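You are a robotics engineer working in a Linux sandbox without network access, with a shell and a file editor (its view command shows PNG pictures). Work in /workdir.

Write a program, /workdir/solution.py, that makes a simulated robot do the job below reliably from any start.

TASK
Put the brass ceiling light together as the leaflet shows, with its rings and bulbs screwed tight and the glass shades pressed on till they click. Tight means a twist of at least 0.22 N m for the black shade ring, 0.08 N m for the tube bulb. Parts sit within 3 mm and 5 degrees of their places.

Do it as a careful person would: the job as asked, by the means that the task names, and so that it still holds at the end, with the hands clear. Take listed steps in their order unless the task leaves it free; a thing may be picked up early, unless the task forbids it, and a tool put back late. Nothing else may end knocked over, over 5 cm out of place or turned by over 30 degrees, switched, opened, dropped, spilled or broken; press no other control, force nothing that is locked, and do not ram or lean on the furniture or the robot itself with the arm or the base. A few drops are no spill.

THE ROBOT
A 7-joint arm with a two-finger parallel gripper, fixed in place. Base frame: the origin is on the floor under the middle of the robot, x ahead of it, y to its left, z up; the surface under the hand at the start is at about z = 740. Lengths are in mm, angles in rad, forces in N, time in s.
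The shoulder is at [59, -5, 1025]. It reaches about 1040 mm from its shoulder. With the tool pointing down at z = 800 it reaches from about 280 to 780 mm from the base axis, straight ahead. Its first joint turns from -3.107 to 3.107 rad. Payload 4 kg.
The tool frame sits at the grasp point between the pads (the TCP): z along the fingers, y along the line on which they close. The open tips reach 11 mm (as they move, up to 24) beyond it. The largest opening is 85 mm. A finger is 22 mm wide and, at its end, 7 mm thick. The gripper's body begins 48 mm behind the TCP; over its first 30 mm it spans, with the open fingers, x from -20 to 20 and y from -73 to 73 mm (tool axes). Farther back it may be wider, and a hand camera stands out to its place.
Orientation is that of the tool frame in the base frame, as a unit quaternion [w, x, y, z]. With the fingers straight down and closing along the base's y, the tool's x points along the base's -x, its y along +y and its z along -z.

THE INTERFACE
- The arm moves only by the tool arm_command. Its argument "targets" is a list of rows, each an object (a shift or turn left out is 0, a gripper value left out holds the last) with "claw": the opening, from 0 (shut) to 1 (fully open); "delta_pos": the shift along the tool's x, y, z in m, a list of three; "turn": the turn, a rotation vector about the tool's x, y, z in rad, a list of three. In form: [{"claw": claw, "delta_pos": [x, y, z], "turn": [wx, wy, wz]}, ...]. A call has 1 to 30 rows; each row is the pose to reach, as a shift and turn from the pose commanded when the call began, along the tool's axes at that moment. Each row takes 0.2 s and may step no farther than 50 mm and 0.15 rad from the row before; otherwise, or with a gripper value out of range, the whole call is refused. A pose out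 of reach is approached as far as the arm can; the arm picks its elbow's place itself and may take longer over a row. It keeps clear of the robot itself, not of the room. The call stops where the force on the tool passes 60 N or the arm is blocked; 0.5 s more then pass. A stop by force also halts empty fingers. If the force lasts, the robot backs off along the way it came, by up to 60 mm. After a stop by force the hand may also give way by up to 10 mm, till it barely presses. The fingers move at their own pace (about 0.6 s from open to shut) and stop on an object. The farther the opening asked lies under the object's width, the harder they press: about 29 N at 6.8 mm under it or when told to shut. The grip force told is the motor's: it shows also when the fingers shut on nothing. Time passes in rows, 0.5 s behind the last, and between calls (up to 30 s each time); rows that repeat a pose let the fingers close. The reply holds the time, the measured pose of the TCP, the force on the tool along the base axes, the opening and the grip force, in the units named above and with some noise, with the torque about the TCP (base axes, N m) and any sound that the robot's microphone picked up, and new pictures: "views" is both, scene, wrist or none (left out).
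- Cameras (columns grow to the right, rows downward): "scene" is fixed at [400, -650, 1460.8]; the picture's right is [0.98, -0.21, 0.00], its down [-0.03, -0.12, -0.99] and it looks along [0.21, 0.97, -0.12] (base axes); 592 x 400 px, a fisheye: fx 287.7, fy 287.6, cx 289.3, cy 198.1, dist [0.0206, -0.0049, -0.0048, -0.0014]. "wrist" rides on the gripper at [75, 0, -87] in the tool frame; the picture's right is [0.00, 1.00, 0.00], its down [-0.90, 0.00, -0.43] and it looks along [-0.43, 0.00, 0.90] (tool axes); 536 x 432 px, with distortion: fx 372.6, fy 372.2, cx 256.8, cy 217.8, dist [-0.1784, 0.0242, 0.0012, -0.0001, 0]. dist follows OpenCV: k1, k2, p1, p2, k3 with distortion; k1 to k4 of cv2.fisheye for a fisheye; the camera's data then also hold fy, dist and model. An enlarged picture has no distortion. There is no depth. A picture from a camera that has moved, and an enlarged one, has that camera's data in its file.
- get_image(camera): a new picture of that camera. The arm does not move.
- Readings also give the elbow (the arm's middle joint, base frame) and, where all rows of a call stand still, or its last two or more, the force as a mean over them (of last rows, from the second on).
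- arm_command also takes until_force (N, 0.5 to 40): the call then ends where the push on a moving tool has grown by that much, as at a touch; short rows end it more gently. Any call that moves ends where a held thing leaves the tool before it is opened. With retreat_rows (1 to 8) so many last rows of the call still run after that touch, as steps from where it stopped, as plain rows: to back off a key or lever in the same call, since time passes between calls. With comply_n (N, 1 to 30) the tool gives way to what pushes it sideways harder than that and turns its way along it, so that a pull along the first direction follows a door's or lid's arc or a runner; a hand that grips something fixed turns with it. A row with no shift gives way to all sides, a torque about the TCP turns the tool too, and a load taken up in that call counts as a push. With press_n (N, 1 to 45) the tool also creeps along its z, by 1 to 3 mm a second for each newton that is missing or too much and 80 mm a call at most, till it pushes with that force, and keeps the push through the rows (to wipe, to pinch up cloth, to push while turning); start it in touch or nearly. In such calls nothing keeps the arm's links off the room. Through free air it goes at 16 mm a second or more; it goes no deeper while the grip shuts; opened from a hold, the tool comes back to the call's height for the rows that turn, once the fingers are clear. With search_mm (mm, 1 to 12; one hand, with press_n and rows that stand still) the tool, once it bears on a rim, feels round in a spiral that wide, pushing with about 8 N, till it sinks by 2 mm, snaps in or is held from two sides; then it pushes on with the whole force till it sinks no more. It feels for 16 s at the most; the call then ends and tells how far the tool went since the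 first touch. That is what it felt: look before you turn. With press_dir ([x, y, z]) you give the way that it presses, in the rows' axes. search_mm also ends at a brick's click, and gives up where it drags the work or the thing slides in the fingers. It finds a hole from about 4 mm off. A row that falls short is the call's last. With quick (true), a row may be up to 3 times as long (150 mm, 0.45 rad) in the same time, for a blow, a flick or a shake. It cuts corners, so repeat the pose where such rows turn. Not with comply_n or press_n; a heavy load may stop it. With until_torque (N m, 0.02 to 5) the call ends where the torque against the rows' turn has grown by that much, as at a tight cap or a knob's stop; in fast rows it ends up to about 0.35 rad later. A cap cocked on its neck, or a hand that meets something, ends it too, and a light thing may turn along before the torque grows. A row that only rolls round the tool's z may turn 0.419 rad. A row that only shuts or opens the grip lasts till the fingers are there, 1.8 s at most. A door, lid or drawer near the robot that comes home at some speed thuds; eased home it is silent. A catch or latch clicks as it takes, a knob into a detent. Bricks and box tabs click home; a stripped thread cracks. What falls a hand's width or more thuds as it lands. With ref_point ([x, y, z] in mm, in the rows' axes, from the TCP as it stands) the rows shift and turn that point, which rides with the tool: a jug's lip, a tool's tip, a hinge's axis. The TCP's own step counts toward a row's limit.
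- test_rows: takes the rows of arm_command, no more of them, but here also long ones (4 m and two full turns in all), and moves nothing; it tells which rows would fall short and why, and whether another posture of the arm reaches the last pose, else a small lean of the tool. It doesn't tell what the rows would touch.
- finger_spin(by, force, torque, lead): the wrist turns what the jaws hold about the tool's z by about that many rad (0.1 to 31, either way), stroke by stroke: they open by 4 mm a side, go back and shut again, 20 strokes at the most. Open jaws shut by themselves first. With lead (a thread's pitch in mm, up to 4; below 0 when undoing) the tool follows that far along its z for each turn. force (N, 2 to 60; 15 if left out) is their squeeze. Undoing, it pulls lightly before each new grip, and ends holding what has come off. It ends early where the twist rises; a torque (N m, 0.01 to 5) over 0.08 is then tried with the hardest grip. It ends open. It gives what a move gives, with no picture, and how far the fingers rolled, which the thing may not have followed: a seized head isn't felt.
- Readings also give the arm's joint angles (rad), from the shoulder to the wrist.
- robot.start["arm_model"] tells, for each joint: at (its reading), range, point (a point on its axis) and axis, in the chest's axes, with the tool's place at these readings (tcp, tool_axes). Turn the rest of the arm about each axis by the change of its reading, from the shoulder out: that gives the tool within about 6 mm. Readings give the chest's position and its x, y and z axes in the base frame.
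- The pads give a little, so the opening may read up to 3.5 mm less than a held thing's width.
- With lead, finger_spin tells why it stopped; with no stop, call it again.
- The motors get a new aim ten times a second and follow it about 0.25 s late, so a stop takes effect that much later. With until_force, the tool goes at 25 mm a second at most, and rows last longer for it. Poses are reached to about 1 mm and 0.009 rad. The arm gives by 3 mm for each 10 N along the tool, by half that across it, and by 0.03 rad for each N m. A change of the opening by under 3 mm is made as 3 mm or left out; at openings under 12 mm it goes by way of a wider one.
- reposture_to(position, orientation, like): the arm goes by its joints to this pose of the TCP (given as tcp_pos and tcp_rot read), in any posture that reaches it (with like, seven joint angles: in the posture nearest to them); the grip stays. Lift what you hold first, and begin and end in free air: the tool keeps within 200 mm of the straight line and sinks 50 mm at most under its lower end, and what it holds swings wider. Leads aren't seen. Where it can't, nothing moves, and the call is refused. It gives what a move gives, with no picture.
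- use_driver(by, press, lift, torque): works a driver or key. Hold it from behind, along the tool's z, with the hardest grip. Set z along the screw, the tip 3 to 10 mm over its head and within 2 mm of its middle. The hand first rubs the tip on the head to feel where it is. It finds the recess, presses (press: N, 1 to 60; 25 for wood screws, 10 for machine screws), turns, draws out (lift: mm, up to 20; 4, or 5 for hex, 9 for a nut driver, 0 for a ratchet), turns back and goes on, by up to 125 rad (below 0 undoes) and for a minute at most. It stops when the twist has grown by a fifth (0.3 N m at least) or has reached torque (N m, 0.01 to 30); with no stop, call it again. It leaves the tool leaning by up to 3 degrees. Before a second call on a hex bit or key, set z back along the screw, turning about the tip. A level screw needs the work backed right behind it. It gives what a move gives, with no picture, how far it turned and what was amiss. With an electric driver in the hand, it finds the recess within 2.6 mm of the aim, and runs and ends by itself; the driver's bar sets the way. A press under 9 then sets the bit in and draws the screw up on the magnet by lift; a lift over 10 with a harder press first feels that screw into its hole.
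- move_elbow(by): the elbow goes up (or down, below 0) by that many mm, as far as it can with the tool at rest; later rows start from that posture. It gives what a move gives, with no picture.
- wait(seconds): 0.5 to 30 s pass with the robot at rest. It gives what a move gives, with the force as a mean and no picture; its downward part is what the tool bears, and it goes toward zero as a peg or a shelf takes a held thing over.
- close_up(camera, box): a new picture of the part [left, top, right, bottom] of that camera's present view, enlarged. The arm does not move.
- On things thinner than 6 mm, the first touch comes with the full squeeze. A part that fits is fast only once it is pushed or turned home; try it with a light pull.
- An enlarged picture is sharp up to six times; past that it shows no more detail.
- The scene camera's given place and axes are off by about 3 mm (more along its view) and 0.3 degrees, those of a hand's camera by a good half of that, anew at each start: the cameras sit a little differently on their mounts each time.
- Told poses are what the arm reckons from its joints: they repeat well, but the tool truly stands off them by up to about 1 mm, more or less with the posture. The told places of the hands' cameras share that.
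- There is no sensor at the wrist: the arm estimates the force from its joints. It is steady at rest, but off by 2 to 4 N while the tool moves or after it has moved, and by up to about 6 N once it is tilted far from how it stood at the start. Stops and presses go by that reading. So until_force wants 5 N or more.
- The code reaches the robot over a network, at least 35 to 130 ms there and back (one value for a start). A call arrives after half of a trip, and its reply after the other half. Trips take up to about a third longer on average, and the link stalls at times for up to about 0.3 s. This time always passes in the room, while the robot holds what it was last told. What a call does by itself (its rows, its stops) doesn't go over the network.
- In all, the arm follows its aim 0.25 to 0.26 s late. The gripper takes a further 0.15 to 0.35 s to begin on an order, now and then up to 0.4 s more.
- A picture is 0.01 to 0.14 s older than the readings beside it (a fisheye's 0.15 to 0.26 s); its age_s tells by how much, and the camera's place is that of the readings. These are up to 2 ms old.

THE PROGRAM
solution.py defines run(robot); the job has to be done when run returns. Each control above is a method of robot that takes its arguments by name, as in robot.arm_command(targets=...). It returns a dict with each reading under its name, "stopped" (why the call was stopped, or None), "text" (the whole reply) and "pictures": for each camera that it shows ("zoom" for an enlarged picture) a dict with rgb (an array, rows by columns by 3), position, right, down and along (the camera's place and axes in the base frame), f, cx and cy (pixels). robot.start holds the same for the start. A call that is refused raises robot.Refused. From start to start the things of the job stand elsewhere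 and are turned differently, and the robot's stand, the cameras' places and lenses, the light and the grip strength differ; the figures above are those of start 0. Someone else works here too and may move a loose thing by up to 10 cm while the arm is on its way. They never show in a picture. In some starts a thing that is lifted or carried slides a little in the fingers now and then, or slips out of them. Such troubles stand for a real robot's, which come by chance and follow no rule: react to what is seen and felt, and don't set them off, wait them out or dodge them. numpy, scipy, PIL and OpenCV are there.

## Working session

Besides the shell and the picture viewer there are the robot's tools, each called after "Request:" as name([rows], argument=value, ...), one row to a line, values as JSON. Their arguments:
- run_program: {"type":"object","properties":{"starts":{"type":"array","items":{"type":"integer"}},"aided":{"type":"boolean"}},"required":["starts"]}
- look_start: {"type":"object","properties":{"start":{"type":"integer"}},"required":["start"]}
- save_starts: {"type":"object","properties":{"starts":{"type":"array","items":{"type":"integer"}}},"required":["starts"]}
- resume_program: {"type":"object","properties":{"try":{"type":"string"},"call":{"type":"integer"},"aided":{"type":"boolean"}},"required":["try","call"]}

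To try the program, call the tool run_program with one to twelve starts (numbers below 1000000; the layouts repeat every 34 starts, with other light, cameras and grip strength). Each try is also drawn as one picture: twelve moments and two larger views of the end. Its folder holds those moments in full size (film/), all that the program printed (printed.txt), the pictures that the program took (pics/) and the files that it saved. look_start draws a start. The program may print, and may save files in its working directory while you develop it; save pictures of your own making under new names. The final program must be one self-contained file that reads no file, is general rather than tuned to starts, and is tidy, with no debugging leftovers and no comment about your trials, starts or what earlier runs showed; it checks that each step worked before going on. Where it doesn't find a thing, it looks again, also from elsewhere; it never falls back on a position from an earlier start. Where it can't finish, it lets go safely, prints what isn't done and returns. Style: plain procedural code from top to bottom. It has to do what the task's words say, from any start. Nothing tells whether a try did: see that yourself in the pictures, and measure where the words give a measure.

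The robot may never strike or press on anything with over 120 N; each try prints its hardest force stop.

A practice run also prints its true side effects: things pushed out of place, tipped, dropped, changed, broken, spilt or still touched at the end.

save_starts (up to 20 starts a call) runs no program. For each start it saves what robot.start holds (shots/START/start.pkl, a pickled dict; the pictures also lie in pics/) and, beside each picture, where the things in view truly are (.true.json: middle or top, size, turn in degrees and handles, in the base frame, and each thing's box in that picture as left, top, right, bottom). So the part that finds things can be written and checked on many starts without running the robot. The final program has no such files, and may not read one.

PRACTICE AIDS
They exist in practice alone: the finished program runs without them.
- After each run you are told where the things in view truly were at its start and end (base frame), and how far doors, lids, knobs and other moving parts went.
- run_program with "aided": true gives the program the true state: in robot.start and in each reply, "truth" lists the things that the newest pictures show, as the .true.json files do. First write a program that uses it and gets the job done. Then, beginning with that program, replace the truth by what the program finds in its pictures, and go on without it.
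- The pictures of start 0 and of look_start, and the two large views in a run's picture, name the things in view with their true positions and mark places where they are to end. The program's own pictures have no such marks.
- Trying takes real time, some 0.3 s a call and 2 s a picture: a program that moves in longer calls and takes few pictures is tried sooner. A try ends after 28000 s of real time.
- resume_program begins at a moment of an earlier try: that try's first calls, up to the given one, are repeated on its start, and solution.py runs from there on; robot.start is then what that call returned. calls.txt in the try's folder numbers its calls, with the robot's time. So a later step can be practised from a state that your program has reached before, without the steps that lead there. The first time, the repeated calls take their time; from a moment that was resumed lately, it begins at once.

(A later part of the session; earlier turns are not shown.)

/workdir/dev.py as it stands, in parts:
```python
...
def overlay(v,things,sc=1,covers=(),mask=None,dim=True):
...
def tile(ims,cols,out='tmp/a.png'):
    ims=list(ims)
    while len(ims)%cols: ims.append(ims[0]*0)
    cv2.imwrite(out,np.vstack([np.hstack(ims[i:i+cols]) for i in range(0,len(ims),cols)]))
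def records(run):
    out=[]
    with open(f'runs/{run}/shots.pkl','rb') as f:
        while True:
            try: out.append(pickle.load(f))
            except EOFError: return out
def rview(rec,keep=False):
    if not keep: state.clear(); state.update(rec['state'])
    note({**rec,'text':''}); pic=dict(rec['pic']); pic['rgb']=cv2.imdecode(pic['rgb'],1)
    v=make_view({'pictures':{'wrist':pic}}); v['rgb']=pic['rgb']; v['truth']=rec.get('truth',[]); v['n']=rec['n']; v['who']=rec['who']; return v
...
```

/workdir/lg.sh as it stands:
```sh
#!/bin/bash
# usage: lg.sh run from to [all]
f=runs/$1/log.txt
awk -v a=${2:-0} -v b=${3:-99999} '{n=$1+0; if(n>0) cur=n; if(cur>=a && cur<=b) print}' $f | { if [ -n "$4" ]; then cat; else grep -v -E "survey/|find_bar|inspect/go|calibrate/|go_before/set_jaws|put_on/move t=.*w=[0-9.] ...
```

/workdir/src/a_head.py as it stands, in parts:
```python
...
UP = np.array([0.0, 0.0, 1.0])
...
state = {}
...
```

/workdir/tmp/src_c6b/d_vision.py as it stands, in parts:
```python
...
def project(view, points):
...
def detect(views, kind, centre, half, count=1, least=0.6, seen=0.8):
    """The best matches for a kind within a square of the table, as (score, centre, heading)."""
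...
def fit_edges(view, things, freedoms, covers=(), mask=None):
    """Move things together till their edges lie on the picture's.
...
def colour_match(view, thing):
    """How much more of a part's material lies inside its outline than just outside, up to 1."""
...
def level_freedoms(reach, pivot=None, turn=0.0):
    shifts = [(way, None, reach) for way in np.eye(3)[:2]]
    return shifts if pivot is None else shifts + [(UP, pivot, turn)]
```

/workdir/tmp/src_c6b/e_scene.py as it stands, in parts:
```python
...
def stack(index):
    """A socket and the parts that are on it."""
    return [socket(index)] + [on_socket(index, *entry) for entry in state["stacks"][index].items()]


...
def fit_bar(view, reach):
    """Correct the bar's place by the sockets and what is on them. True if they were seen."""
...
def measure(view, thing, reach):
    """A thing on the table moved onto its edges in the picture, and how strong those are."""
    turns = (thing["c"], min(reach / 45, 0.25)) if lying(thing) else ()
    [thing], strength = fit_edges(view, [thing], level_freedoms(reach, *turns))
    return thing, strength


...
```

```bash
cd /workdir; cat dev.py | head -70; W=200 ./lg.sh 031_start427 162 210; echo ....; W=200 ./lg.sh 031_start427 240 284;  grep -n "60 N\|passed\|force on the tool" runs/031_start427/log.txt | grep -v "changed by" | cut -c1-300
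```

```text
import json,pickle,sys,glob,re,time
sys.path.insert(0,'tmp')
src=''.join(open(f).read() for f in sorted(glob.glob('src/[a-z]_*.py')))
LOG=lambda *a:None
exec(compile(src,'all_src','exec'))
np.set_printoptions(precision=2,suppress=True,linewidth=160)
def init(start):
    state['held']=None; note(start); read_arm_model(start); state.update(table=740.,camera=np.zeros(6),wood=None)
def shot(s):
    d=pickle.load(open(f'shots/{s}/start.pkl','rb')); init(d); v=make_view(d); v['rgb']=d['pictures']['wrist']['rgb']; return v
MR=np.array([[0,-.9029,-.4299],[1,0,0],[0,-.4299,.9029]])
def pic(path,width=85):
    c=json.load(open(path+'.json'))
    for k in('position','right','down','along'): c[k]=np.array(c[k],float)
    c['rgb']=cv2.imread(path+'.png')[:,:,::-1].copy()
    A=np.stack([c['right'],c['down'],c['along']],1); state['rot']=Rotation.from_matrix(A@MR.T).as_matrix(); state['p']=c['position']-state['rot']@[75.8,0,-87]; state['width']=width
    v=make_view({'pictures':{'wrist':c}}); v['rgb']=c['rgb']; return v
def overlay(v,things,sc=1,covers=(),mask=None,dim=True):
    im=v['rgb'][:,:,::-1].copy()
    if dim: im[(v['open'] if mask is None else mask)<.5,2]+=40
    im=cv2.resize(im,None,fx=sc,fy=sc,interpolation=cv2.INTER_CUBIC)
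    for t in things:
        P,_=visible_edges(v,t if isinstance(t,list) else [t],covers,mask)
        if len(P):
            for u,w in (project(v,P)+.5)*sc-.5: cv2.circle(im,(round(u),round(w)),0 if sc<2 else 1,(255,0,255),-1)
    return im
def tile(ims,cols,out='tmp/a.png'):
    ims=list(ims)
    while len(ims)%cols: ims.append(ims[0]*0)
    cv2.imwrite(out,np.vstack([np.hstack(ims[i:i+cols]) for i in range(0,len(ims),cols)]))
def records(run):
    out=[]
    with open(f'runs/{run}/shots.pkl','rb') as f:
        while True:
            try: out.append(pickle.load(f))
            except EOFError: return out
def rview(rec,keep=False):
    if not keep: state.clear(); state.update(rec['state'])
    note({**rec,'text':''}); pic=dict(rec['pic']); pic['rgb']=cv2.imdecode(pic['rgb'],1)
    v=make_view({'pictures':{'wrist':pic}}); v['rgb']=pic['rgb']; v['truth']=rec.get('truth',[]); v['n']=rec['n']; v['who']=rec['who']; return v
NAMES={'brass shade gallery':'gallery','black shade ring':'ring','tube bulb':'bulb','green glass shade':'shade','brass light bar':'bar','bulb rack':'rack','ceiling light leaflet':'leaflet'}
def truths(views):
    T={}
    for v in views:
        for t in v['truth']: T[(t['name'],tuple(t['centre']))]={**t,'kind':NAMES.get(t['name'],t['name']),'c':np.array(t['centre'],float)}
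    return list(T.values())
 162 measure_seat/inspect/look t=377 p=[530.9, 325.5, 936.1] F=[0.5, 0.8, 0.4] w=74.2 
seat gallery 40.5 0.56 0.06
 163 go/travel/sweep t=380 p=[476.2, 194.1, 1057.6] F=[1.9, 0.1, 0.1] w=74.2 
 164 check_bar/inspect/look t=381 p=[476.5, 194.4, 1057.2] F=[2.1, 0.2, 0.1] w=74.2 
 166 go/travel/sweep t=387 p=[381.0, 328.3, 865.2] F=[0.1, -0.4, 0.0] w=61.9 
 167 pick/look t=388 p=[381.1, 328.4, 863.8] F=[0.1, -0.1, 0.0] w=61.9 
 169 go/travel/sweep t=390 p=[380.6, 329.7, 864.9] F=[0.1, -0.5, -0.5] w=61.9 
 170 pick/lift/grip/move t=395 p=[381.2, 330.1, 764.1] F=[-0.5, 0.0, 1.9] w=61.9 uf8 
 171 pick/lift/grip/set_jaws t=397 p=[381.0, 330.1, 764.0] F=[-0.9, 0.4, 1.5] w=0.0 
 172 pick/lift/grip/set_jaws t=399 p=[381.1, 330.1, 764.3] F=[-0.5, 0.5, 0.8] w=61.9 
 173 pick/lift/grip/move t=400 p=[380.5, 329.3, 864.9] F=[-0.2, 1.0, -0.1] w=61.9 
 175 go/travel/sweep t=404 p=[494.4, 197.9, 1170.5] F=[-0.3, -1.0, -1.1] w=85.0 
 200 go/travel/sweep t=470 p=[623.4, 296.6, 866.0] F=[-0.3, 0.5, 0.5] w=61.9 
 201 pick/look t=471 p=[623.6, 296.0, 866.8] F=[-0.2, 0.2, 0.3] w=61.9 
 203 go/travel/sweep t=473 p=[623.9, 297.3, 863.8] F=[-0.2, -0.1, 1.3] w=61.9 
 204 pick/lift/grip/move t=478 p=[623.7, 297.7, 765.1] F=[-0.6, -0.2, 1.1] w=61.9 uf8 
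 205 pick/lift/grip/set_jaws t=479 p=[623.4, 297.7, 765.4] F=[-0.7, -0.4, 0.5] w=41.0 
 206 pick/lift/move t=483 p=[624.1, 297.8, 845.4] F=[-1.3, -0.4, -2.3] w=41.0 uf12 
 207 go/travel/sweep t=485 p=[491.0, 218.6, 865.3] F=[0.2, 2.3, -0.2] w=41.0 
 209 put_on/move t=489 p=[491.4, 218.5, 843.6] F=[0.2, 0.0, 1.6] w=41.0 uf7 TOUCH r9
underside ring 78.7 (0, 0)
....
 241 put_on/move t=523 p=[488.2, 222.1, 865.4] F=[-0.4, -0.8, -1.6] w=41.0 uf12 
 242 go/travel/sweep t=526 p=[604.4, 54.2, 1069.0] F=[-0.2, 0.2, -0.9] w=41.0 
 243 lay_down/inspect/look t=527 p=[604.3, 54.6, 1068.5] F=[-0.2, -0.1, -0.4] w=41.0 
 244 go/travel/sweep t=531 p=[611.3, -2.2, 844.1] F=[0.0, -0.6, 0.0] w=40.3 
 245 lay_down/move t=536 p=[610.5, -1.5, 762.9] F=[-1.0, 0.0, 0.9] w=40.3 uf7 TOUCH r23
 246 lay_down/let_go/set_jaws t=537 p=[611.7, -1.3, 762.9] F=[-0.7, 0.0, 0.4] w=59.8 
 247 lay_down/let_go/move t=538 p=[611.2, -2.2, 822.9] F=[0.2, -0.5, -0.4] w=59.8 
 249 go/travel/sweep t=543 p=[489.2, 213.2, 1170.1] F=[0.2, -0.7, -1.1] w=85.3 
 274 go/travel/sweep t=606 p=[635.8, 300.4, 974.4] F=[0.6, 1.1, 0.3] w=62.3 
 275 go/travel/sweep t=609 p=[610.0, -0.6, 866.2] F=[-0.3, 0.4, -0.3] w=62.3 
 276 pick/look t=610 p=[610.4, -0.9, 865.3] F=[-0.5, 0.3, -0.1] w=62.3 
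 278 go/travel/sweep t=612 p=[610.9, -1.4, 864.3] F=[-0.1, 0.2, -0.3] w=62.3 
 279 pick/lift/grip/move t=616 p=[611.8, -0.6, 764.8] F=[-0.9, -0.1, 0.7] w=62.3 uf8 
 280 pick/lift/grip/set_jaws t=618 p=[611.8, -0.6, 765.1] F=[-0.9, -0.2, 0.6] w=41.0 
 281 pick/lift/move t=622 p=[611.4, -0.1, 845.7] F=[-1.5, 1.0, -2.2] w=41.0 uf12 
 282 go/travel/sweep t=624 p=[516.2, 212.5, 864.5] F=[0.8, -0.5, -0.4] w=41.0 
 284 put_on/move t=628 p=[516.3, 213.3, 841.5] F=[-1.3, 0.3, 2.0] w=40.7 uf7 TOUCH r10
underside ring 76.9 (0, 0)
892: 822 assemble/mount_three/fasten/press t=2261 p=[491.8, 90.0, 880.0] F=[0.6, -0.6, 0.4] w=56.5  {'press_n': 2} STOP stopped in row 4: the force on the tool passed its limit at 60 N (the readings are from af ['mean force: [-2.24, -0.75, 20.58]', 'stops so far: 1, the hardest at 60 N', 'stopped in
893: 823 assemble/mount_three/fasten/press/set_jaws t=2262 p=[491.9, 90.0, 880.0] F=[0.9, -0.3, -0.7] w=85.3    ['mean force: [0.82, -0.37, -0.42]', 'stops so far: 1, the hardest at 60 N']
894: 824 mount_three/fasten/press/move t=2264 p=[490.9, 89.3, 954.1] F=[0.5, -0.8, 0.2] w=85.3    ['stops so far: 1, the hardest at 60 N']
895: 825 go/travel/sweep t=2269 p=[409.5, 56.4, 1084.1] F=[1.4, -1.5, -1.0] w=85.3    ['stops so far: 1, the hardest at 60 N']
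896: 826 mount_three/fasten/measure_seat/inspect/look t=2269 p=[409.8, 56.6, 1083.8] F=[1.5, -1.4, -1.1] w=85.3  {'views': 'wrist'}  ['mean force: [1.51, -1.41, -1.08]', 'stops so far: 1, the hardest at 60 N']
898: 827 inspect/go/travel t=2274 p=[476.7, 186.7, 1057.6] F=[0.0, -2.1, 0.1] w=85.3 R   ['stops so far: 1, the hardest at 60 N']
899: 828 mount_three/fasten/check_bar/inspect/look t=2275 p=[476.7, 186.5, 1057.5] F=[0.0, -2.2, 0.0] w=85.3  {'views': 'wrist'}  ['mean force: [0.06, -2.1, 0.11]', 'stops so far: 1, the hardest at 60 N']
900: 829 take_off/lift/grip/go_before/set_jaws t=2276 p=[476.7, 186.5, 1057.5] F=[0.1, -2.1, 0.2] w=78.5    ['mean force: [0.08, -2.09, 0.11]', 'stops so far: 1, the hardest at 60 N']
901: 830 go_before/go/travel t=2278 p=[440.1, 171.9, 1212.2] F=[0.5, -1.4, 0.9] w=78.5 R   ['stops so far: 1, the hardest at 60 N']
902: 831 go_before/go/travel t=2282 p=[690.7, -60.0, 1126.5] F=[-1.2, -2.7, 0.7] w=78.5 R   ['stops so far: 1, the hardest at 60 N']
903: 832 go_before/go/travel t=2285 p=[685.2, -116.9, 949.0] F=[0.8, -2.4, 2.4] w=78.5 R   ['stops so far: 1, the hardest at 60 N']
904: 833 go/travel/sweep t=2288 p=[466.0, -33.5, 927.6] F=[1.4, -0.4, 1.5] w=78.5    ['stops so far: 1, the hardest at 60 N']
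905: 834 go/travel/sweep t=2290 p=[435.9, 6.6, 835.4] F=[0.9, -2.4, 4.0] w=78.5    ['stops so far: 1, the hardest at 60 N']
906: 835 take_off/lift/grip/move t=2294 p=[489.7, 91.0, 837.3] F=[-0.8, -3.3, 1.5] w=78.5  {'until_force': 8}  ['stops so far: 1, the hardest at 60 N']
907: 836 fasten/take_off/lift/grip/set_jaws t=2296 p=[490.3, 90.0, 837.5] F=[-0.2, -2.6, 1.4] w=56.5    ['mean force: [0.08, -3.15, 1.62]', 'stops so far: 1, the hardest at 60 N']
908: 837 fasten/take_off/lift/move t=2302 p=[489.8, 90.8, 953.5] F=[-0.2, -1.3, -0.9] w=56.5  {'until_force': 12}  ['stops so far: 1, the hardest at 60 N']
909: 838 go/travel/sweep t=2304 p=[570.3, 30.1, 1072.0] F=[0.0, -2.1, -1.3] w=56.5    ['stops so far: 1, the hardest at 60 N']
910: 839 go/travel/sweep t=2306 p=[696.1, 96.2, 936.8] F=[-0.2, -1.9, -1.2] w=56.5    ['stops so far: 1, the hardest at 60 N']
911: 840 put_on/go/travel t=2309 p=[771.8, 162.8, 944.0] F=[0.3, -2.5, -0.4] w=56.5 R   ['stops so far: 1, the hardest at 60 N']
912: 841 go/travel/sweep t=2311 p=[728.1, 264.2, 1058.3] F=[0.8, -2.9, -1.3] w=56.5    ['stops so far: 1, the hardest at 60 N']
913: 842 put_on/go/travel t=2314 p=[523.8, 349.2, 1190.2] F=[1.0, -2.5, -0.5] w=56.2 R   ['stops so far: 1, the hardest at 60 N']
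914: 843 go/travel/sweep t=2316 p=[512.1, 319.6, 975.9] F=[-0.7, -3.1, 0.4] w=56.2    ['stops so far: 1, the hardest at 60 N']
915: 844 assemble/mount_three/put_on/move t=2317 p=[512.4, 319.5, 976.0] F=[-0.4, -3.0, 0.2] w=56.2    ['stops so far: 1, the hardest at 60 N']
916: 845 assemble/mount_three/put_on/move t=2324 p=[512.3, 319.3, 887.0] F=[0.6, -3.1, 1.1] w=56.2  {'until_force': 7}  ['stops so far: 1, the hardest at 60 N']
919: 847 assemble/mount_three/put_on/move t=2327 p=[512.1, 318.4, 874.7] F=[0.3, -3.9, -1.0] w=56.2    ['stops so far: 1, the hardest at 60 N']
920: 848 assemble/mount_three/put_on/move t=2328 p=[512.3, 318.7, 874.5] F=[-2.6, -2.4, -0.4] w=56.2    ['stops so far: 1, the hardest at 60 N']
923: 850 assemble/mount_three/put_on/move t=2330 p=[512.5, 318.0, 874.1] F=[-2.5, -1.5, -1.7] w=56.2    ['stops so far: 1, the hardest at 60 N']
924: 851 assemble/mount_three/put_on/move t=2331 p=[511.2, 319.8, 874.7] F=[0.7, -4.0, -0.5] w=56.2    ['stops so far: 1, the hardest at 60 N']
927: 853 assemble/mount_three/put_on/move t=2334 p=[511.7, 320.1, 869.6] F=[-0.7, -3.1, -0.6] w=56.2    ['stops so far: 1, the hardest at 60 N']
928: 854 assemble/mount_three/put_on/move t=2335 p=[513.2, 321.1, 869.3] F=[-1.8, -3.1, 0.7] w=56.2    ['stops so far: 1, the hardest at 60 N']
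931: 856 assemble/mount_three/put_on/move t=2337 p=[513.1, 321.8, 869.5] F=[-1.2, -2.8, 0.6] w=56.5    ['stops so far: 1, the hardest at 60 N']
932: 857 assemble/mount_three/put_on/move t=2338 p=[510.3, 318.1, 869.8] F=[0.4, -0.2, 2.3] w=56.5    ['stops so far: 1, the hardest at 60 N']
935: 859 assemble/mount_three/put_on/let_go/set_jaws t=2340 p=[510.7, 316.4, 866.6] F=[0.0, -3.6, 1.2] w=75.6    ['mean force: [0.57, -1.65, 1.0]', 'stops so far: 1, the hardest at 60 N']
936: 860 mount_three/put_on/let_go/move t=2341 p=[464.6, 354.7, 866.8] F=[-0.2, -4.5, 1.9] w=75.6    ['stops so far: 1, the hardest at 60 N']
937: 861 mount_three/fasten/press/reach_around/set_jaws t=2342 p=[464.3, 355.2, 866.3] F=[-0.5, -4.1, 2.1] w=82.8    ['mean force: [-0.49, -4.13, 2.06]', 'stops so far: 1, the hardest at 60 N']
938: 862 go/travel/sweep t=2344 p=[471.0, 376.6, 961.4] F=[-1.2, -2.5, 2.3] w=82.8    ['stops so far: 1, the hardest at 60 N']
939: 863 go/travel/sweep t=2347 p=[485.9, 286.5, 950.0] F=[0.6, -1.9, 0.3] w=82.8    ['stops so far: 1, the hardest at 60 N']
940: 864 go/travel/sweep t=2350 p=[514.7, 320.9, 1065.2] F=[-0.7, -0.6, -0.8] w=82.8    ['stops so far: 1, the hardest at 60 N']
941: 865 go/travel/sweep t=2352 p=[511.6, 318.9, 953.0] F=[-0.1, -1.0, 0.8] w=82.8    ['stops so far: 1, the hardest at 60 N']
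942: 866 fasten/press/reach_around/move t=2355 p=[512.3, 319.3, 887.8] F=[0.8, -0.5, 1.5] w=82.8  {'until_force': 8}  ['stops so far: 1, the hardest at 60 N']
943: 867 assemble/mount_three/fasten/press/set_jaws t=2357 p=[512.4, 319.3, 888.2] F=[0.9, -0.6, 1.5] w=57.6    ['mean force: [0.8, -0.48, 1.54]', 'stops so far: 1, the hardest at 60 N']
944: 868 assemble/mount_three/fasten/press t=2359 p=[513.1, 319.3, 887.7] F=[-1.1, -2.1, 15.0] w=57.6  {'press_n': 15}  ['mean force: [-0.93, -1.95, 13.22]', 'stops so far: 1, the hardest at 60 N']
945: 869 assemble/mount_three/fasten/press t=2361 p=[514.5, 319.5, 881.0] F=[-2.8, -3.4, 21.1] w=57.2  {'press_n': 25}  ['mean force: [-2.47, -3.35, 20.74]', 'heard: snap', 'stops so far: 1, the hardest at 60 N']
946: 870 assemble/mount_three/fasten/press t=2363 p=[514.2, 319.1, 880.8] F=[2.5, 0.2, 2.7] w=57.2  {'press_n': 2}  ['mean force: [1.86, -0.1, 4.64]', 'stops so far: 1, the hardest at 60 N']
947: 871 assemble/mount_three/fasten/press/set_jaws t=2365 p=[512.7, 318.9, 879.8] F=[0.4, 0.1, 1.2] w=85.0    ['mean force: [1.31, 0.1, 1.69]', 'stops so far: 1, the hardest at 60 N']
948: 872 mount_three/fasten/press/move t=2366 p=[511.7, 319.1, 954.3] F=[-0.8, -0.3, -1.0] w=85.0    ['stops so far: 1, the hardest at 60 N']
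949: 873 go/travel/sweep t=2371 p=[418.6, 232.6, 1065.2] F=[-0.3, -1.0, 0.4] w=85.0    ['stops so far: 1, the hardest at 60 N']
950: 874 mount_three/fasten/measure_seat/inspect/look t=2372 p=[418.7, 233.0, 1065.0] F=[-0.2, -0.9, 0.7] w=85.0  {'views': 'wrist'}  ['mean force: [-0.25, -0.88, 0.66]', 'stops so far: 1, the hardest at 60 N']
952: 875 inspect/go/travel t=2376 p=[476.3, 186.0, 1057.9] F=[0.2, -0.2, 0.8] w=85.0 R   ['stops so far: 1, the hardest at 60 N']
953: 876 mount_three/fasten/check_bar/inspect/look t=2377 p=[476.2, 186.1, 1057.7] F=[0.1, -0.2, 0.8] w=85.0  {'views': 'wrist'}  ['mean force: [0.17, -0.18, 0.83]', 'stops so far: 1, the hardest at 60 N']
954: 877 mount_three/take_part/pick/go_before/set_jaws t=2379 p=[476.2, 186.1, 1057.8] F=[0.2, -0.2, 0.8] w=78.1    ['mean force: [0.19, -0.16, 0.84]', 'stops so far: 1, the hardest at 60 N']
955: 878 go/travel/sweep t=2381 p=[503.2, 40.9, 952.9] F=[1.0, 1.6, 1.1] w=78.1    ['stops so far: 1, the hardest at 60 N']
956: 879 go/travel/sweep t=2383 p=[457.6, -123.0, 867.5] F=[0.7, 0.3, 1.0] w=78.1    ['stops so far: 1, the hardest at 60 N']
957: 880 assemble/mount_three/take_part/pick/look t=2383 p=[457.7, -122.9, 867.7] F=[0.8, 0.6, 1.1] w=78.1  {'views': 'wrist'}  ['mean force: [0.82, 0.56, 1.13]', 'stops so far: 1, the hardest at 60 N']
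958: 881 pick/lift/grip/go_before/set_jaws t=2385 p=[457.7, -122.9, 867.6] F=[0.8, 0.6, 1.2] w=78.1    ['mean force: [0.84, 0.57, 1.15]', 'stops so far: 1, the hardest at 60 N']
959: 882 go/travel/sweep t=2386 p=[458.6, -123.5, 867.1] F=[0.0, 0.2, 0.9] w=78.1    ['stops so far: 1, the hardest at 60 N']
960: 883 pick/lift/grip/move t=2390 p=[482.5, -98.5, 771.9] F=[-0.1, -0.5, 1.3] w=78.1  {'until_force': 8}  ['stops so far: 1, the hardest at 60 N']
961: 884 take_part/pick/lift/grip/set_jaws t=2392 p=[483.2, -98.8, 772.5] F=[0.1, -0.5, 0.8] w=57.2    ['mean force: [-0.08, -0.56, 1.18]', 'stops so far: 1, the hardest at 60 N']
962: 885 take_part/pick/lift/move t=2396 p=[482.5, -98.4, 852.5] F=[1.5, 0.0, -2.8] w=57.2  {'until_force': 12}  ['stops so far: 1, the hardest at 60 N']
963: 886 go/travel/sweep t=2398 p=[601.8, -164.9, 978.3] F=[0.1, -0.7, -1.2] w=57.2    ['stops so far: 1, the hardest at 60 N']
964: 887 go/travel/sweep t=2402 p=[563.6, -39.3, 968.6] F=[0.4, -1.5, -0.8] w=57.2    ['stops so far: 1, the hardest at 60 N']
965: 888 go/travel/sweep t=2406 p=[572.1, 41.5, 1046.9] F=[0.4, -0.4, -0.4] w=57.2    ['stops so far: 1, the hardest at 60 N']
966: 889 go/travel/sweep t=2407 p=[488.7, 87.9, 971.3] F=[-0.6, -2.3, 1.3] w=57.2    ['stops so far: 1, the hardest at 60 N']
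967: 890 assemble/mount_three/put_on/move t=2408 p=[489.5, 87.2, 971.0] F=[-0.5, -1.9, 0.6] w=57.2    ['stops so far: 1, the hardest at 60 N']
968: 891 assemble/mount_three/put_on/move t=2415 p=[489.5, 88.3, 883.3] F=[0.8, -1.7, 1.6] w=57.2  {'until_force': 7}  ['stops so far: 1, the hardest at 60 N']
971: 893 assemble/mount_three/put_on/let_go/set_jaws t=2419 p=[488.5, 87.5, 856.4] F=[-0.1, -1.8, 2.2] w=75.6    ['mean force: [0.17, -2.1, 2.78]', 'stops so far: 1, the hardest at 60 N']
972: 894 mount_three/put_on/let_go/move t=2420 p=[469.1, 34.2, 877.1] F=[0.3, -0.4, 2.6] w=75.6    ['stops so far: 1, the hardest at 60 N']
973: 895 mount_three/fasten/press/reach_around/set_jaws t=2421 p=[469.3, 34.6, 876.9] F=[0.2, -0.4, 2.7] w=82.4    ['mean force: [0.19, -0.43, 2.69]', 'stops so far: 1, the hardest at 60 N']
974: 896 go/travel/sweep t=2424 p=[496.8, 13.9, 1053.3] F=[0.2, -1.6, 1.4] w=82.4    ['stops so far: 1, the hardest at 60 N']
975: 897 reach_around/go/travel t=2426 p=[442.6, 78.3, 1063.4] F=[0.1, 0.4, 0.5] w=82.4 R   ['stops so far: 1, the hardest at 60 N']
976: 898 reach_around/go/travel t=2429 p=[463.6, 85.7, 1193.9] F=[0.2, -2.4, -0.7] w=82.4 R   ['stops so far: 1, the hardest at 60 N']
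977: 899 go/travel/sweep t=2431 p=[489.2, 90.0, 952.6] F=[0.5, -0.9, 1.6] w=82.4    ['stops so far: 1, the hardest at 60 N']
978: 900 fasten/press/reach_around/move t=2434 p=[491.4, 90.4, 888.3] F=[0.1, -0.6, 2.2] w=82.4  {'until_force': 8}  ['stops so far: 1, the hardest at 60 N']
979: 901 assemble/mount_three/fasten/press/set_jaws t=2436 p=[491.5, 90.7, 888.3] F=[0.0, -0.5, 1.4] w=56.9    ['mean force: [0.08, -0.54, 1.68]', 'stops so far: 1, the hardest at 60 N']
980: 902 assemble/mount_three/fasten/press t=2438 p=[492.4, 90.5, 888.2] F=[-3.2, -1.4, 14.8] w=56.9  {'press_n': 15}  ['mean force: [-3.18, -1.36, 13.71]', 'stops so far: 1, the hardest at 60 N']
981: 903 assemble/mount_three/fasten/press t=2440 p=[494.0, 90.6, 880.7] F=[-1.9, 0.1, 18.7] w=56.9  {'press_n': 25}  ['mean force: [-2.89, -1.38, 20.09]', 'stops so far: 1, the hardest at 60 N']
982: 904 assemble/mount_three/fasten/press t=2443 p=[494.5, 90.3, 880.6] F=[-3.9, -3.2, 30.9] w=56.9  {'press_n': 32}  ['mean force: [-3.88, -1.85, 30.89]', 'stops so far: 1, the hardest at 60 N']
983: 905 assemble/mount_three/fasten/press t=2445 p=[494.5, 90.3, 880.0] F=[-5.5, -0.4, 37.9] w=57.2  {'press_n': 38}  ['mean force: [-5.53, -2.07, 37.0]', 'stops so far: 1, the hardest at 60 N']
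984: 906 assemble/mount_three/fasten/press t=2447 p=[493.0, 90.2, 880.3] F=[4.3, -0.7, 1.5] w=57.2  {'press_n': 2}  ['mean force: [2.49, -0.9, 6.03]', 'stops so far: 1, the hardest at 60 N']
985: 907 assemble/mount_three/fasten/press/set_jaws t=2449 p=[491.0, 90.2, 879.2] F=[0.4, -1.1, 0.2] w=85.3    ['mean force: [2.33, -0.93, 0.85]', 'stops so far: 1, the hardest at 60 N']
986: 908 mount_three/fasten/press/move t=2450 p=[490.6, 91.3, 953.8] F=[0.6, -0.6, -0.9] w=85.3    ['stops so far: 1, the hardest at 60 N']
987: 909 go/travel/sweep t=2454 p=[409.9, 57.9, 1084.3] F=[1.9, -1.5, -1.2] w=85.3    ['stops so far: 1, the hardest at 60 N']
988: 910 mount_three/fasten/measure_seat/inspect/look t=2455 p=[410.2, 58.0, 1084.2] F=[2.1, -1.4, -1.1] w=85.3  {'views': 'wrist'}  ['mean force: [2.01, -1.48, -1.09]', 'stops so far: 1, the hardest at 60 N']
990: 911 inspect/go/travel t=2460 p=[476.9, 186.5, 1057.3] F=[-0.5, -0.8, 1.1] w=85.3 R   ['stops so far: 1, the hardest at 60 N']
991: 912 mount_three/fasten/check_bar/inspect/look t=2461 p=[476.8, 186.3, 1057.6] F=[-0.5, -0.8, 1.1] w=85.3  {'views': 'wrist'}  ['mean force: [-0.49, -0.76, 1.13]', 'stops so far: 1, the hardest at 60 N']
992: 913 take_off/lift/grip/go_before/set_jaws t=2463 p=[476.8, 186.4, 1057.5] F=[-0.5, -0.7, 1.2] w=78.5    ['mean force: [-0.52, -0.75, 1.14]', 'stops so far: 1, the hardest at 60 N']
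993: 914 go_before/go/travel t=2464 p=[471.3, 185.0, 1103.7] F=[-0.1, -0.8, 0.0] w=78.1 R   ['stops so far: 1, the hardest at 60 N']
994: 915 go_before/go/travel t=2467 p=[702.7, 9.4, 1048.2] F=[-0.7, -0.6, 0.6] w=78.1 R   ['stops so far: 1, the hardest at 60 N']
995: 916 go_before/go/travel t=2470 p=[782.4, -72.7, 959.6] F=[0.6, -0.8, 1.4] w=78.1 R   ['stops so far: 1, the hardest at 60 N']
996: 917 go/travel/sweep t=2472 p=[687.0, -50.0, 847.0] F=[1.1, -1.9, 0.9] w=78.1    ['stops so far: 1, the hardest at 60 N']
997: 918 go/travel/sweep t=2475 p=[470.5, -17.9, 866.1] F=[2.2, -0.5, 1.9] w=78.5    ['stops so far: 1, the hardest at 60 N']
998: 919 go/travel/sweep t=2476 p=[458.0, -4.3, 836.5] F=[-0.1, -1.4, 3.2] w=78.1    ['stops so far: 1, the hardest at 60 N']
999: 920 take_off/lift/grip/move t=2480 p=[490.7, 89.9, 836.2] F=[-1.3, -1.8, 1.7] w=78.1  {'until_force': 8}  ['stops so far: 1, the hardest at 60 N']
1000: 921 fasten/take_off/lift/grip/set_jaws t=2482 p=[490.6, 89.5, 836.1] F=[-1.1, -1.9, 1.7] w=56.9    ['mean force: [-1.2, -1.9, 1.76]', 'stops so far: 1, the hardest at 60 N']
1001: 922 fasten/take_off/lift/move t=2487 p=[490.8, 89.7, 953.2] F=[-0.7, -1.4, -0.3] w=56.9  {'until_force': 12}  ['stops so far: 1, the hardest at 60 N']
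1002: 923 go/travel/sweep t=2489 p=[497.3, 84.0, 1047.9] F=[-0.2, -0.9, 1.2] w=56.9    ['stops so far: 1, the hardest at 60 N']
1003: 924 go/travel/sweep t=2492 p=[667.5, -148.7, 944.8] F=[1.2, -2.4, 0.2] w=56.9    ['stops so far: 1, the hardest at 60 N']
1004: 925 put_on/go/travel t=2496 p=[531.2, -269.5, 829.2] F=[0.2, -0.7, -0.4] w=56.9 R   ['stops so far: 1, the hardest at 60 N']
1005: 926 put_on/go/travel t=2499 p=[420.1, -74.2, 839.9] F=[0.9, -1.8, -2.2] w=56.5 R   ['stops so far: 1, the hardest at 60 N']
1006: 927 go/travel/sweep t=2502 p=[485.8, 90.7, 1093.2] F=[0.4, -1.1, -0.5] w=56.2    ['stops so far: 1, the hardest at 60 N']
1007: 928 go/travel/sweep t=2504 p=[490.5, 90.1, 977.4] F=[0.8, -0.2, 2.6] w=56.2    ['stops so far: 1, the hardest at 60 N']
1008: 929 assemble/mount_three/put_on/move t=2504 p=[488.2, 89.6, 976.7] F=[0.9, 0.0, 2.3] w=56.2    ['stops so far: 1, the hardest at 60 N']
1009: 930 assemble/mount_three/put_on/move t=2511 p=[489.5, 89.8, 888.9] F=[0.0, -0.4, 2.0] w=56.2  {'until_force': 7}  ['stops so far: 1, the hardest at 60 N']
1012: 932 assemble/mount_three/put_on/move t=2514 p=[489.9, 89.0, 871.9] F=[-0.5, -1.2, 0.3] w=56.2    ['stops so far: 1, the hardest at 60 N']
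1013: 933 assemble/mount_three/put_on/move t=2515 p=[490.8, 91.4, 870.9] F=[-0.5, -4.1, 1.3] w=56.2    ['stops so far: 1, the hardest at 60 N']
1016: 935 assemble/mount_three/put_on/move t=2518 p=[490.5, 91.4, 871.7] F=[0.7, -4.2, -0.6] w=56.2    ['stops so far: 1, the hardest at 60 N']
1017: 936 assemble/mount_three/put_on/move t=2518 p=[488.7, 88.9, 873.0] F=[-0.3, 0.0, 1.3] w=56.2    ['stops so far: 1, the hardest at 60 N']
1020: 938 assemble/mount_three/put_on/let_go/set_jaws t=2521 p=[488.9, 88.9, 864.2] F=[0.4, -1.4, 3.2] w=75.6    ['mean force: [0.96, -1.49, 3.56]', 'stops so far: 1, the hardest at 60 N']
1021: 939 mount_three/put_on/let_go/move t=2522 p=[478.0, 28.7, 864.0] F=[0.3, 0.4, 2.4] w=75.6    ['stops so far: 1, the hardest at 60 N']
1022: 940 mount_three/fasten/press/reach_around/set_jaws t=2523 p=[478.1, 29.1, 864.0] F=[0.3, 0.5, 2.4] w=82.8    ['mean force: [0.32, 0.46, 2.46]', 'stops so far: 1, the hardest at 60 N']
1023: 941 go/travel/sweep t=2525 p=[560.0, -39.7, 889.0] F=[-0.9, 0.1, 2.3] w=82.8    ['stops so far: 1, the hardest at 60 N']
1024: 942 go/travel/sweep t=2528 p=[541.6, 50.5, 915.3] F=[-0.7, -0.2, -0.7] w=82.8    ['stops so far: 1, the hardest at 60 N']
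1025: 943 go/travel/sweep t=2531 p=[589.1, 110.7, 1090.0] F=[-0.9, -1.4, -1.3] w=82.8    ['stops so far: 1, the hardest at 60 N']
1026: 944 go/travel/sweep t=2533 p=[488.9, 89.4, 952.3] F=[1.2, -0.8, 1.9] w=82.8    ['stops so far: 1, the hardest at 60 N']
1027: 945 fasten/press/reach_around/move t=2536 p=[489.9, 89.9, 888.5] F=[-0.3, -0.4, 1.3] w=82.8  {'until_force': 8}  ['stops so far: 1, the hardest at 60 N']
1028: 946 assemble/mount_three/fasten/press/set_jaws t=2538 p=[489.9, 89.9, 888.8] F=[-0.2, -0.5, 0.9] w=56.5    ['mean force: [-0.24, -0.43, 1.24]', 'stops so far: 1, the hardest at 60 N']
1029: 947 assemble/mount_three/fasten/press t=2540 p=[491.1, 90.3, 888.6] F=[-3.1, -0.4, 15.6] w=56.5  {'press_n': 15}  ['mean force: [-2.8, -0.7, 13.66]', 'stops so far: 1, the hardest at 60 N']
1030: 948 assemble/mount_three/fasten/press t=2543 p=[492.2, 89.9, 881.0] F=[-1.8, -2.1, 21.1] w=56.5  {'press_n': 25}  ['mean force: [-3.26, -1.59, 20.54]', 'heard: snap', 'stops so far: 1, the hardest at 60 N']
1031: 949 assemble/mount_three/fasten/press t=2545 p=[491.5, 89.6, 881.0] F=[3.0, 0.0, 2.3] w=56.5  {'press_n': 2}  ['mean force: [2.44, -0.41, 4.0]', 'stops so far: 1, the hardest at 60 N']
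1032: 950 assemble/mount_three/fasten/press/set_jaws t=2546 p=[490.1, 89.6, 881.1] F=[0.4, -1.0, -0.6] w=85.3    ['mean force: [1.57, -0.68, 0.08]', 'stops so far: 1, the hardest at 60 N']
1033: 951 mount_three/fasten/press/move t=2548 p=[489.1, 90.1, 952.8] F=[-0.2, -0.6, -1.0] w=85.3    ['stops so far: 1, the hardest at 60 N']
1034: 952 go/travel/sweep t=2552 p=[408.8, 56.4, 1084.6] F=[1.6, -1.4, -1.1] w=85.3    ['stops so far: 1, the hardest at 60 N']
1035: 953 mount_three/fasten/measure_seat/inspect/look t=2553 p=[409.2, 56.3, 1084.2] F=[1.7, -1.0, -1.0] w=85.3  {'views': 'wrist'}  ['mean force: [1.68, -1.05, -0.91]', 'stops so far: 1, the hardest at 60 N']
1037: 954 inspect/go/travel t=2557 p=[476.3, 186.5, 1057.3] F=[-0.8, -0.5, 0.3] w=85.3 R   ['stops so far: 1, the hardest at 60 N']
1038: 955 mount_three/fasten/check_bar/inspect/look t=2558 p=[476.3, 186.6, 1057.5] F=[-0.8, -0.5, 0.3] w=85.3  {'views': 'wrist'}  ['mean force: [-0.8, -0.51, 0.29]', 'stops so far: 1, the hardest at 60 N']
```

```bash
cd /workdir; awk '{n=$1+0} n>=816 && n<=823' runs/031_start427/log.txt | cut -c1-420 | sed 's/assemble.mount_three.fasten.//'; cat > tmp/v427.py <<'E'
exec(open('dev.py').read())
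R=records('031_start427')
ims=[]
for r in R:
    if r['who'].endswith('pick/look') and 160<r['n']<540:
        v=rview(r)
        near=min([t for t in state['loose'] if t['kind']=='ring'],key=lambda t:np.linalg.norm(t['c']-state['p']))
        seen,st=measure(v,near,8)
        print(r['n'],near['c'],seen['c'],st,colour_match(v,seen))
        im=overlay(v,[seen],3,dim=False)
        u,w=(project(v,seen['c'])*3).astype(int)
        ims.append(cv2.getRectSubPix(im,(420,420),(float(u),float(w))))
tile(ims,3)
E
python3 tmp/v427.py
```

```text
 816 fasten/press/reach_around/move t=2249 p=[491.0, 89.6, 887.9] F=[-0.6, 0.7, 1.0] w=82.4  {'until_force': 8}  
 817 press/set_jaws t=2251 p=[491.0, 89.6, 887.8] F=[-0.2, 0.7, 1.0] w=56.9    ['mean force: [-0.34, 0.6, 1.08]']
 818 press t=2253 p=[491.9, 89.5, 887.6] F=[-2.5, 0.2, 15.5] w=56.9  {'press_n': 15}  ['mean force: [-2.58, -0.01, 13.59]']
 819 press t=2255 p=[493.0, 89.8, 881.1] F=[-2.0, -0.5, 21.3] w=56.5  {'press_n': 25}  ['mean force: [-2.91, -0.85, 21.09]']
 820 press t=2258 p=[493.1, 89.6, 880.4] F=[-4.7, 0.3, 29.6] w=56.5  {'press_n': 32}  ['mean force: [-4.26, -2.09, 30.77]']
 821 press t=2260 p=[492.7, 89.9, 879.8] F=[-7.0, -1.6, 38.1] w=56.9  {'press_n': 38}  ['mean force: [-6.56, -2.79, 37.21]']
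 822 press t=2261 p=[491.8, 90.0, 880.0] F=[0.6, -0.6, 0.4] w=56.5  {'press_n': 2} STOP stopped in row 4: the force on the tool passed its limit at 60 N (the readings are from af ['mean force: [-2.24, -0.75, 20.58]', 'stops so far: 1, the hardest at 60 N', 'stopped in row 4: the force on the tool passed its limit at 60 N (the readings are from after the stop); the commanded pose is now the
 823 press/set_jaws t=2262 p=[491.9, 90.0, 880.0] F=[0.9, -0.3, -0.7] w=85.3    ['mean force: [0.82, -0.37, -0.42]', 'stops so far: 1, the hardest at 60 N']
167 [379.98 329.56 747.09] [381.06 329.74 747.09] 0.6212048 0.72142947
201 [623.63 297.43 747.09] [623.91 297.25 747.09] 0.6313504 0.59068674
276 [610.14  -0.6  747.09] [611.04  -0.6  747.09] 0.6279475 0.4462473
371 [634.1   12.54 747.09] [633.77  13.62 747.09] 0.63099426 0.5452805
448 [608.82  -1.53 747.09] [609.2   -1.25 747.09] 0.62681127 0.44129068
523 [638.35   8.6  747.09] [638.54   9.59 747.09] 0.6339017 0.48030636
```

View /workdir/tmp/a.png

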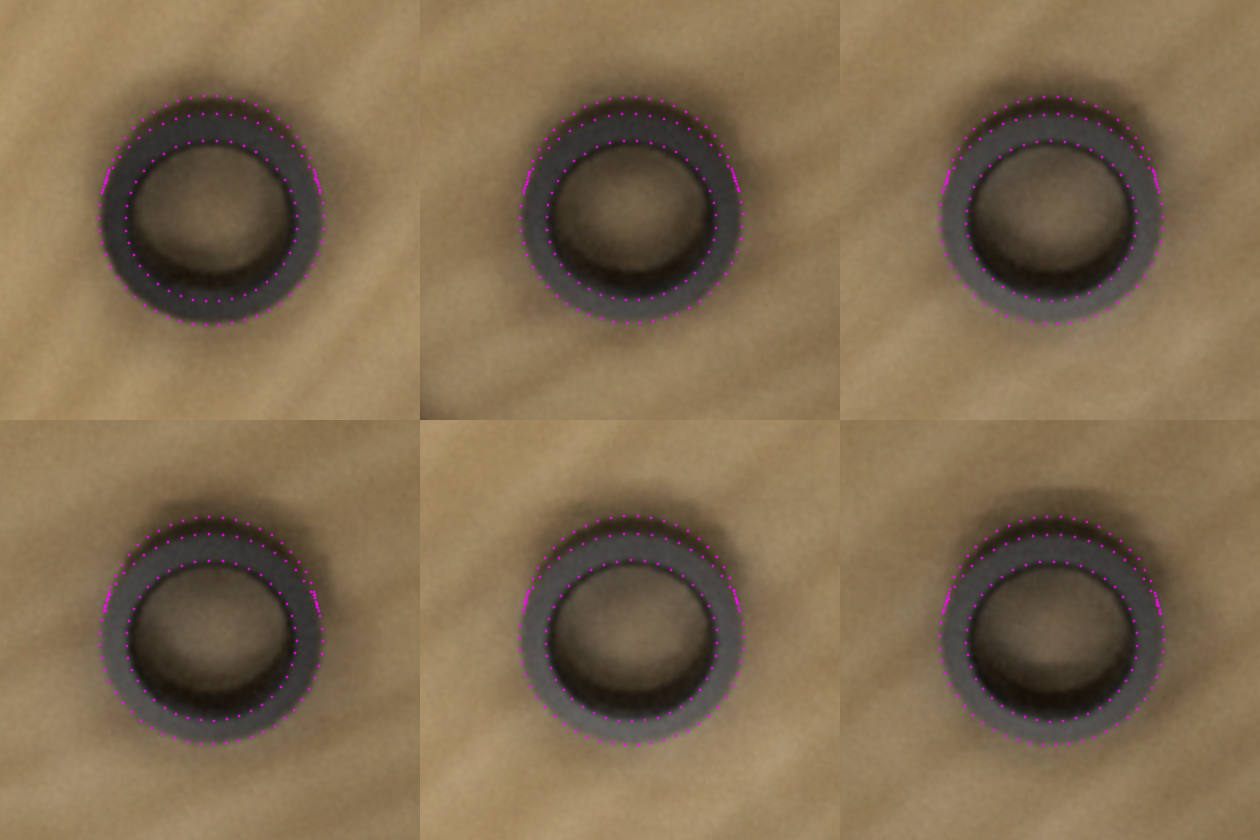

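```bash
cd /workdir; cat > tmp/v427.py <<'E'
exec(open('dev.py').read())
R=records('031_start427')
last=None
for i,r in enumerate(R):
    b=r['state']['bar']
    if b is None: continue
    k=(tuple(np.round(b['c'],1)),round(b['yaw'],3))
    if k!=last and r['n']<600: print(i,R[i-1]['n'],R[i-1]['who'][-50:],'->',b['c'],round(b['yaw'],3), r['state']['wood'])
    last=k
E
python3 tmp/v427.py
```

```text
2 6 assemble/survey/find_bar/inspect/look -> [504.65 208.23 740.  ] 1.476 [4.83 0.17 0.31]
16 34 assemble/calibrate/inspect/look -> [504.   205.85 740.09] 1.477 [4.83 0.17 0.31]
19 47 mount_three/survey/find_bar/inspect/look -> [503.75 205.93 740.09] 1.478 [4.87 0.17 0.31]
31 82 mount_three/fasten/measure_seat/inspect/look -> [503.48 205.73 740.09] 1.476 [4.87 0.17 0.31]
32 84 mount_three/fasten/check_bar/inspect/look -> [503.85 205.93 740.09] 1.477 [4.87 0.17 0.31]
35 100 mount_three/survey/find_bar/inspect/look -> [504.29 205.48 740.09] 1.476 [4.89 0.17 0.31]
46 122 mount_three/find_fallen/measure_seat/inspect/look -> [503.54 205.73 740.09] 1.481 [4.89 0.17 0.31]
47 124 mount_three/find_fallen/measure_seat/inspect/look -> [503.42 205.78 740.09] 1.479 [4.89 0.17 0.31]
48 126 mount_three/find_fallen/measure_seat/inspect/look -> [503.56 205.53 740.09] 1.48 [4.89 0.17 0.31]
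50 143 mount_three/fasten/measure_seat/inspect/look -> [503.17 205.58 740.09] 1.481 [4.89 0.17 0.31]
51 145 mount_three/fasten/check_bar/inspect/look -> [503.37 206.35 740.09] 1.473 [4.89 0.17 0.31]
53 162 mount_three/fasten/measure_seat/inspect/look -> [503.15 206.57 740.09] 1.473 [4.89 0.17 0.31]
54 164 mount_three/fasten/check_bar/inspect/look -> [503.15 206.2  740.09] 1.477 [4.89 0.17 0.31]
57 178 mount_three/survey/find_bar/inspect/look -> [491.5  218.35 740.09] 1.522 [4.78 0.17 0.31]
71 252 mount_three/survey/find_bar/inspect/look -> [515.71 212.62 740.09] 1.401 [4.82 0.17 0.32]
85 327 mount_three/survey/find_bar/inspect/look -> [490.47 217.01 740.09] 1.525 [4.89 0.17 0.31]
108 424 mount_three/survey/find_bar/inspect/look -> [519.67 208.03 740.09] 1.435 [4.93 0.17 0.31]
122 499 mount_three/survey/find_bar/inspect/look -> [504.27 205.92 740.09] 1.469 [4.84 0.17 0.31]
134 542 mount_three/fasten/measure_seat/inspect/look -> [503.19 205.83 740.09] 1.477 [4.84 0.17 0.31]
135 545 mount_three/fasten/check_bar/inspect/look -> [502.69 205.79 740.09] 1.481 [4.84 0.17 0.31]
137 570 mount_three/fasten/measure_seat/inspect/look -> [501.98 204.97 740.09] 1.474 [4.84 0.17 0.31]
138 573 mount_three/fasten/check_bar/inspect/look -> [501.3  205.02 740.09] 1.479 [4.84 0.17 0.31]
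```

```bash
cd /workdir; cat > tmp/v427.py <<'E'
exec(open('dev.py').read())
R=records('031_start427')
ims=[]
for r in R:
    if r['n'] in (178,252,327,424,499,100):
        v=rview(r)
        true={'c':np.array([503.3,206,740.09]),'yaw':1.477}
        det=detect([v],'bar',true['c'],130,least=.55)
        state['bar']=true
        _,s0=fit_edges(v,sum([stack(i) for i in range(3)],[]),level_freedoms(3,state['bar']['c'],0.02))
        sc,c,yaw=det[0]
        state['bar']={'c':np.r_[c[:2],740.09],'yaw':yaw}
        _,s1=fit_edges(v,sum([stack(i) for i in range(3)],[]),level_freedoms(12,state['bar']['c'],12/150))
        fit_bar(v,12)
        print(r['n'],det,s0,s1,state['bar'])
        im=overlay(v,[sum([stack(i) for i in range(3)],[])],2,dim=False)
        u,w=(project(v,true['c']+40*UP)*2).astype(int)
        ims.append(cv2.getRectSubPix(im,(660,260),(float(u),float(w))))
tile(ims,2)
E
python3 tmp/v427.py
```

```text
100 [(np.float64(1.1742254495620728), array([505.3 , 204.  , 760.09]), np.float64(1.4660765716752369))] 0.5830337 0.5821968 {'c': array([504.38, 205.49, 740.09]), 'yaw': 1.4748765716752361}
178 [(np.float64(1.1790679693222046), array([505.3 , 204.  , 760.09]), np.float64(1.4660765716752369))] 0.52345496 0.52242017 {'c': array([504.45, 205.45, 740.09]), 'yaw': 1.4736194288180937}
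252 [(np.float64(1.1870243549346924), array([505.3 , 204.  , 760.09]), np.float64(1.4660765716752369))] 0.5136708 0.5127351 {'c': array([504.25, 205.71, 740.09]), 'yaw': 1.4687051431038078}
327 [(np.float64(1.1792106628417969), array([505.3 , 208.  , 760.09]), np.float64(1.4660765716752369))] 0.51575404 0.48096547 {'c': array([516.11, 212.44, 740.09]), 'yaw': 1.3987622859609512}
424 [(np.float64(1.1824815273284912), array([505.3 , 204.  , 760.09]), np.float64(1.4660765716752369))] 0.5124189 0.46294528 {'c': array([519.49, 207.64, 740.09]), 'yaw': 1.4377337145323792}
499 [(np.float64(1.1813101768493652), array([505.3 , 208.  , 760.09]), np.float64(1.4660765716752369))] 0.515715 0.48468906 {'c': array([515.83, 212.99, 740.09]), 'yaw': 1.4001337145323798}
```

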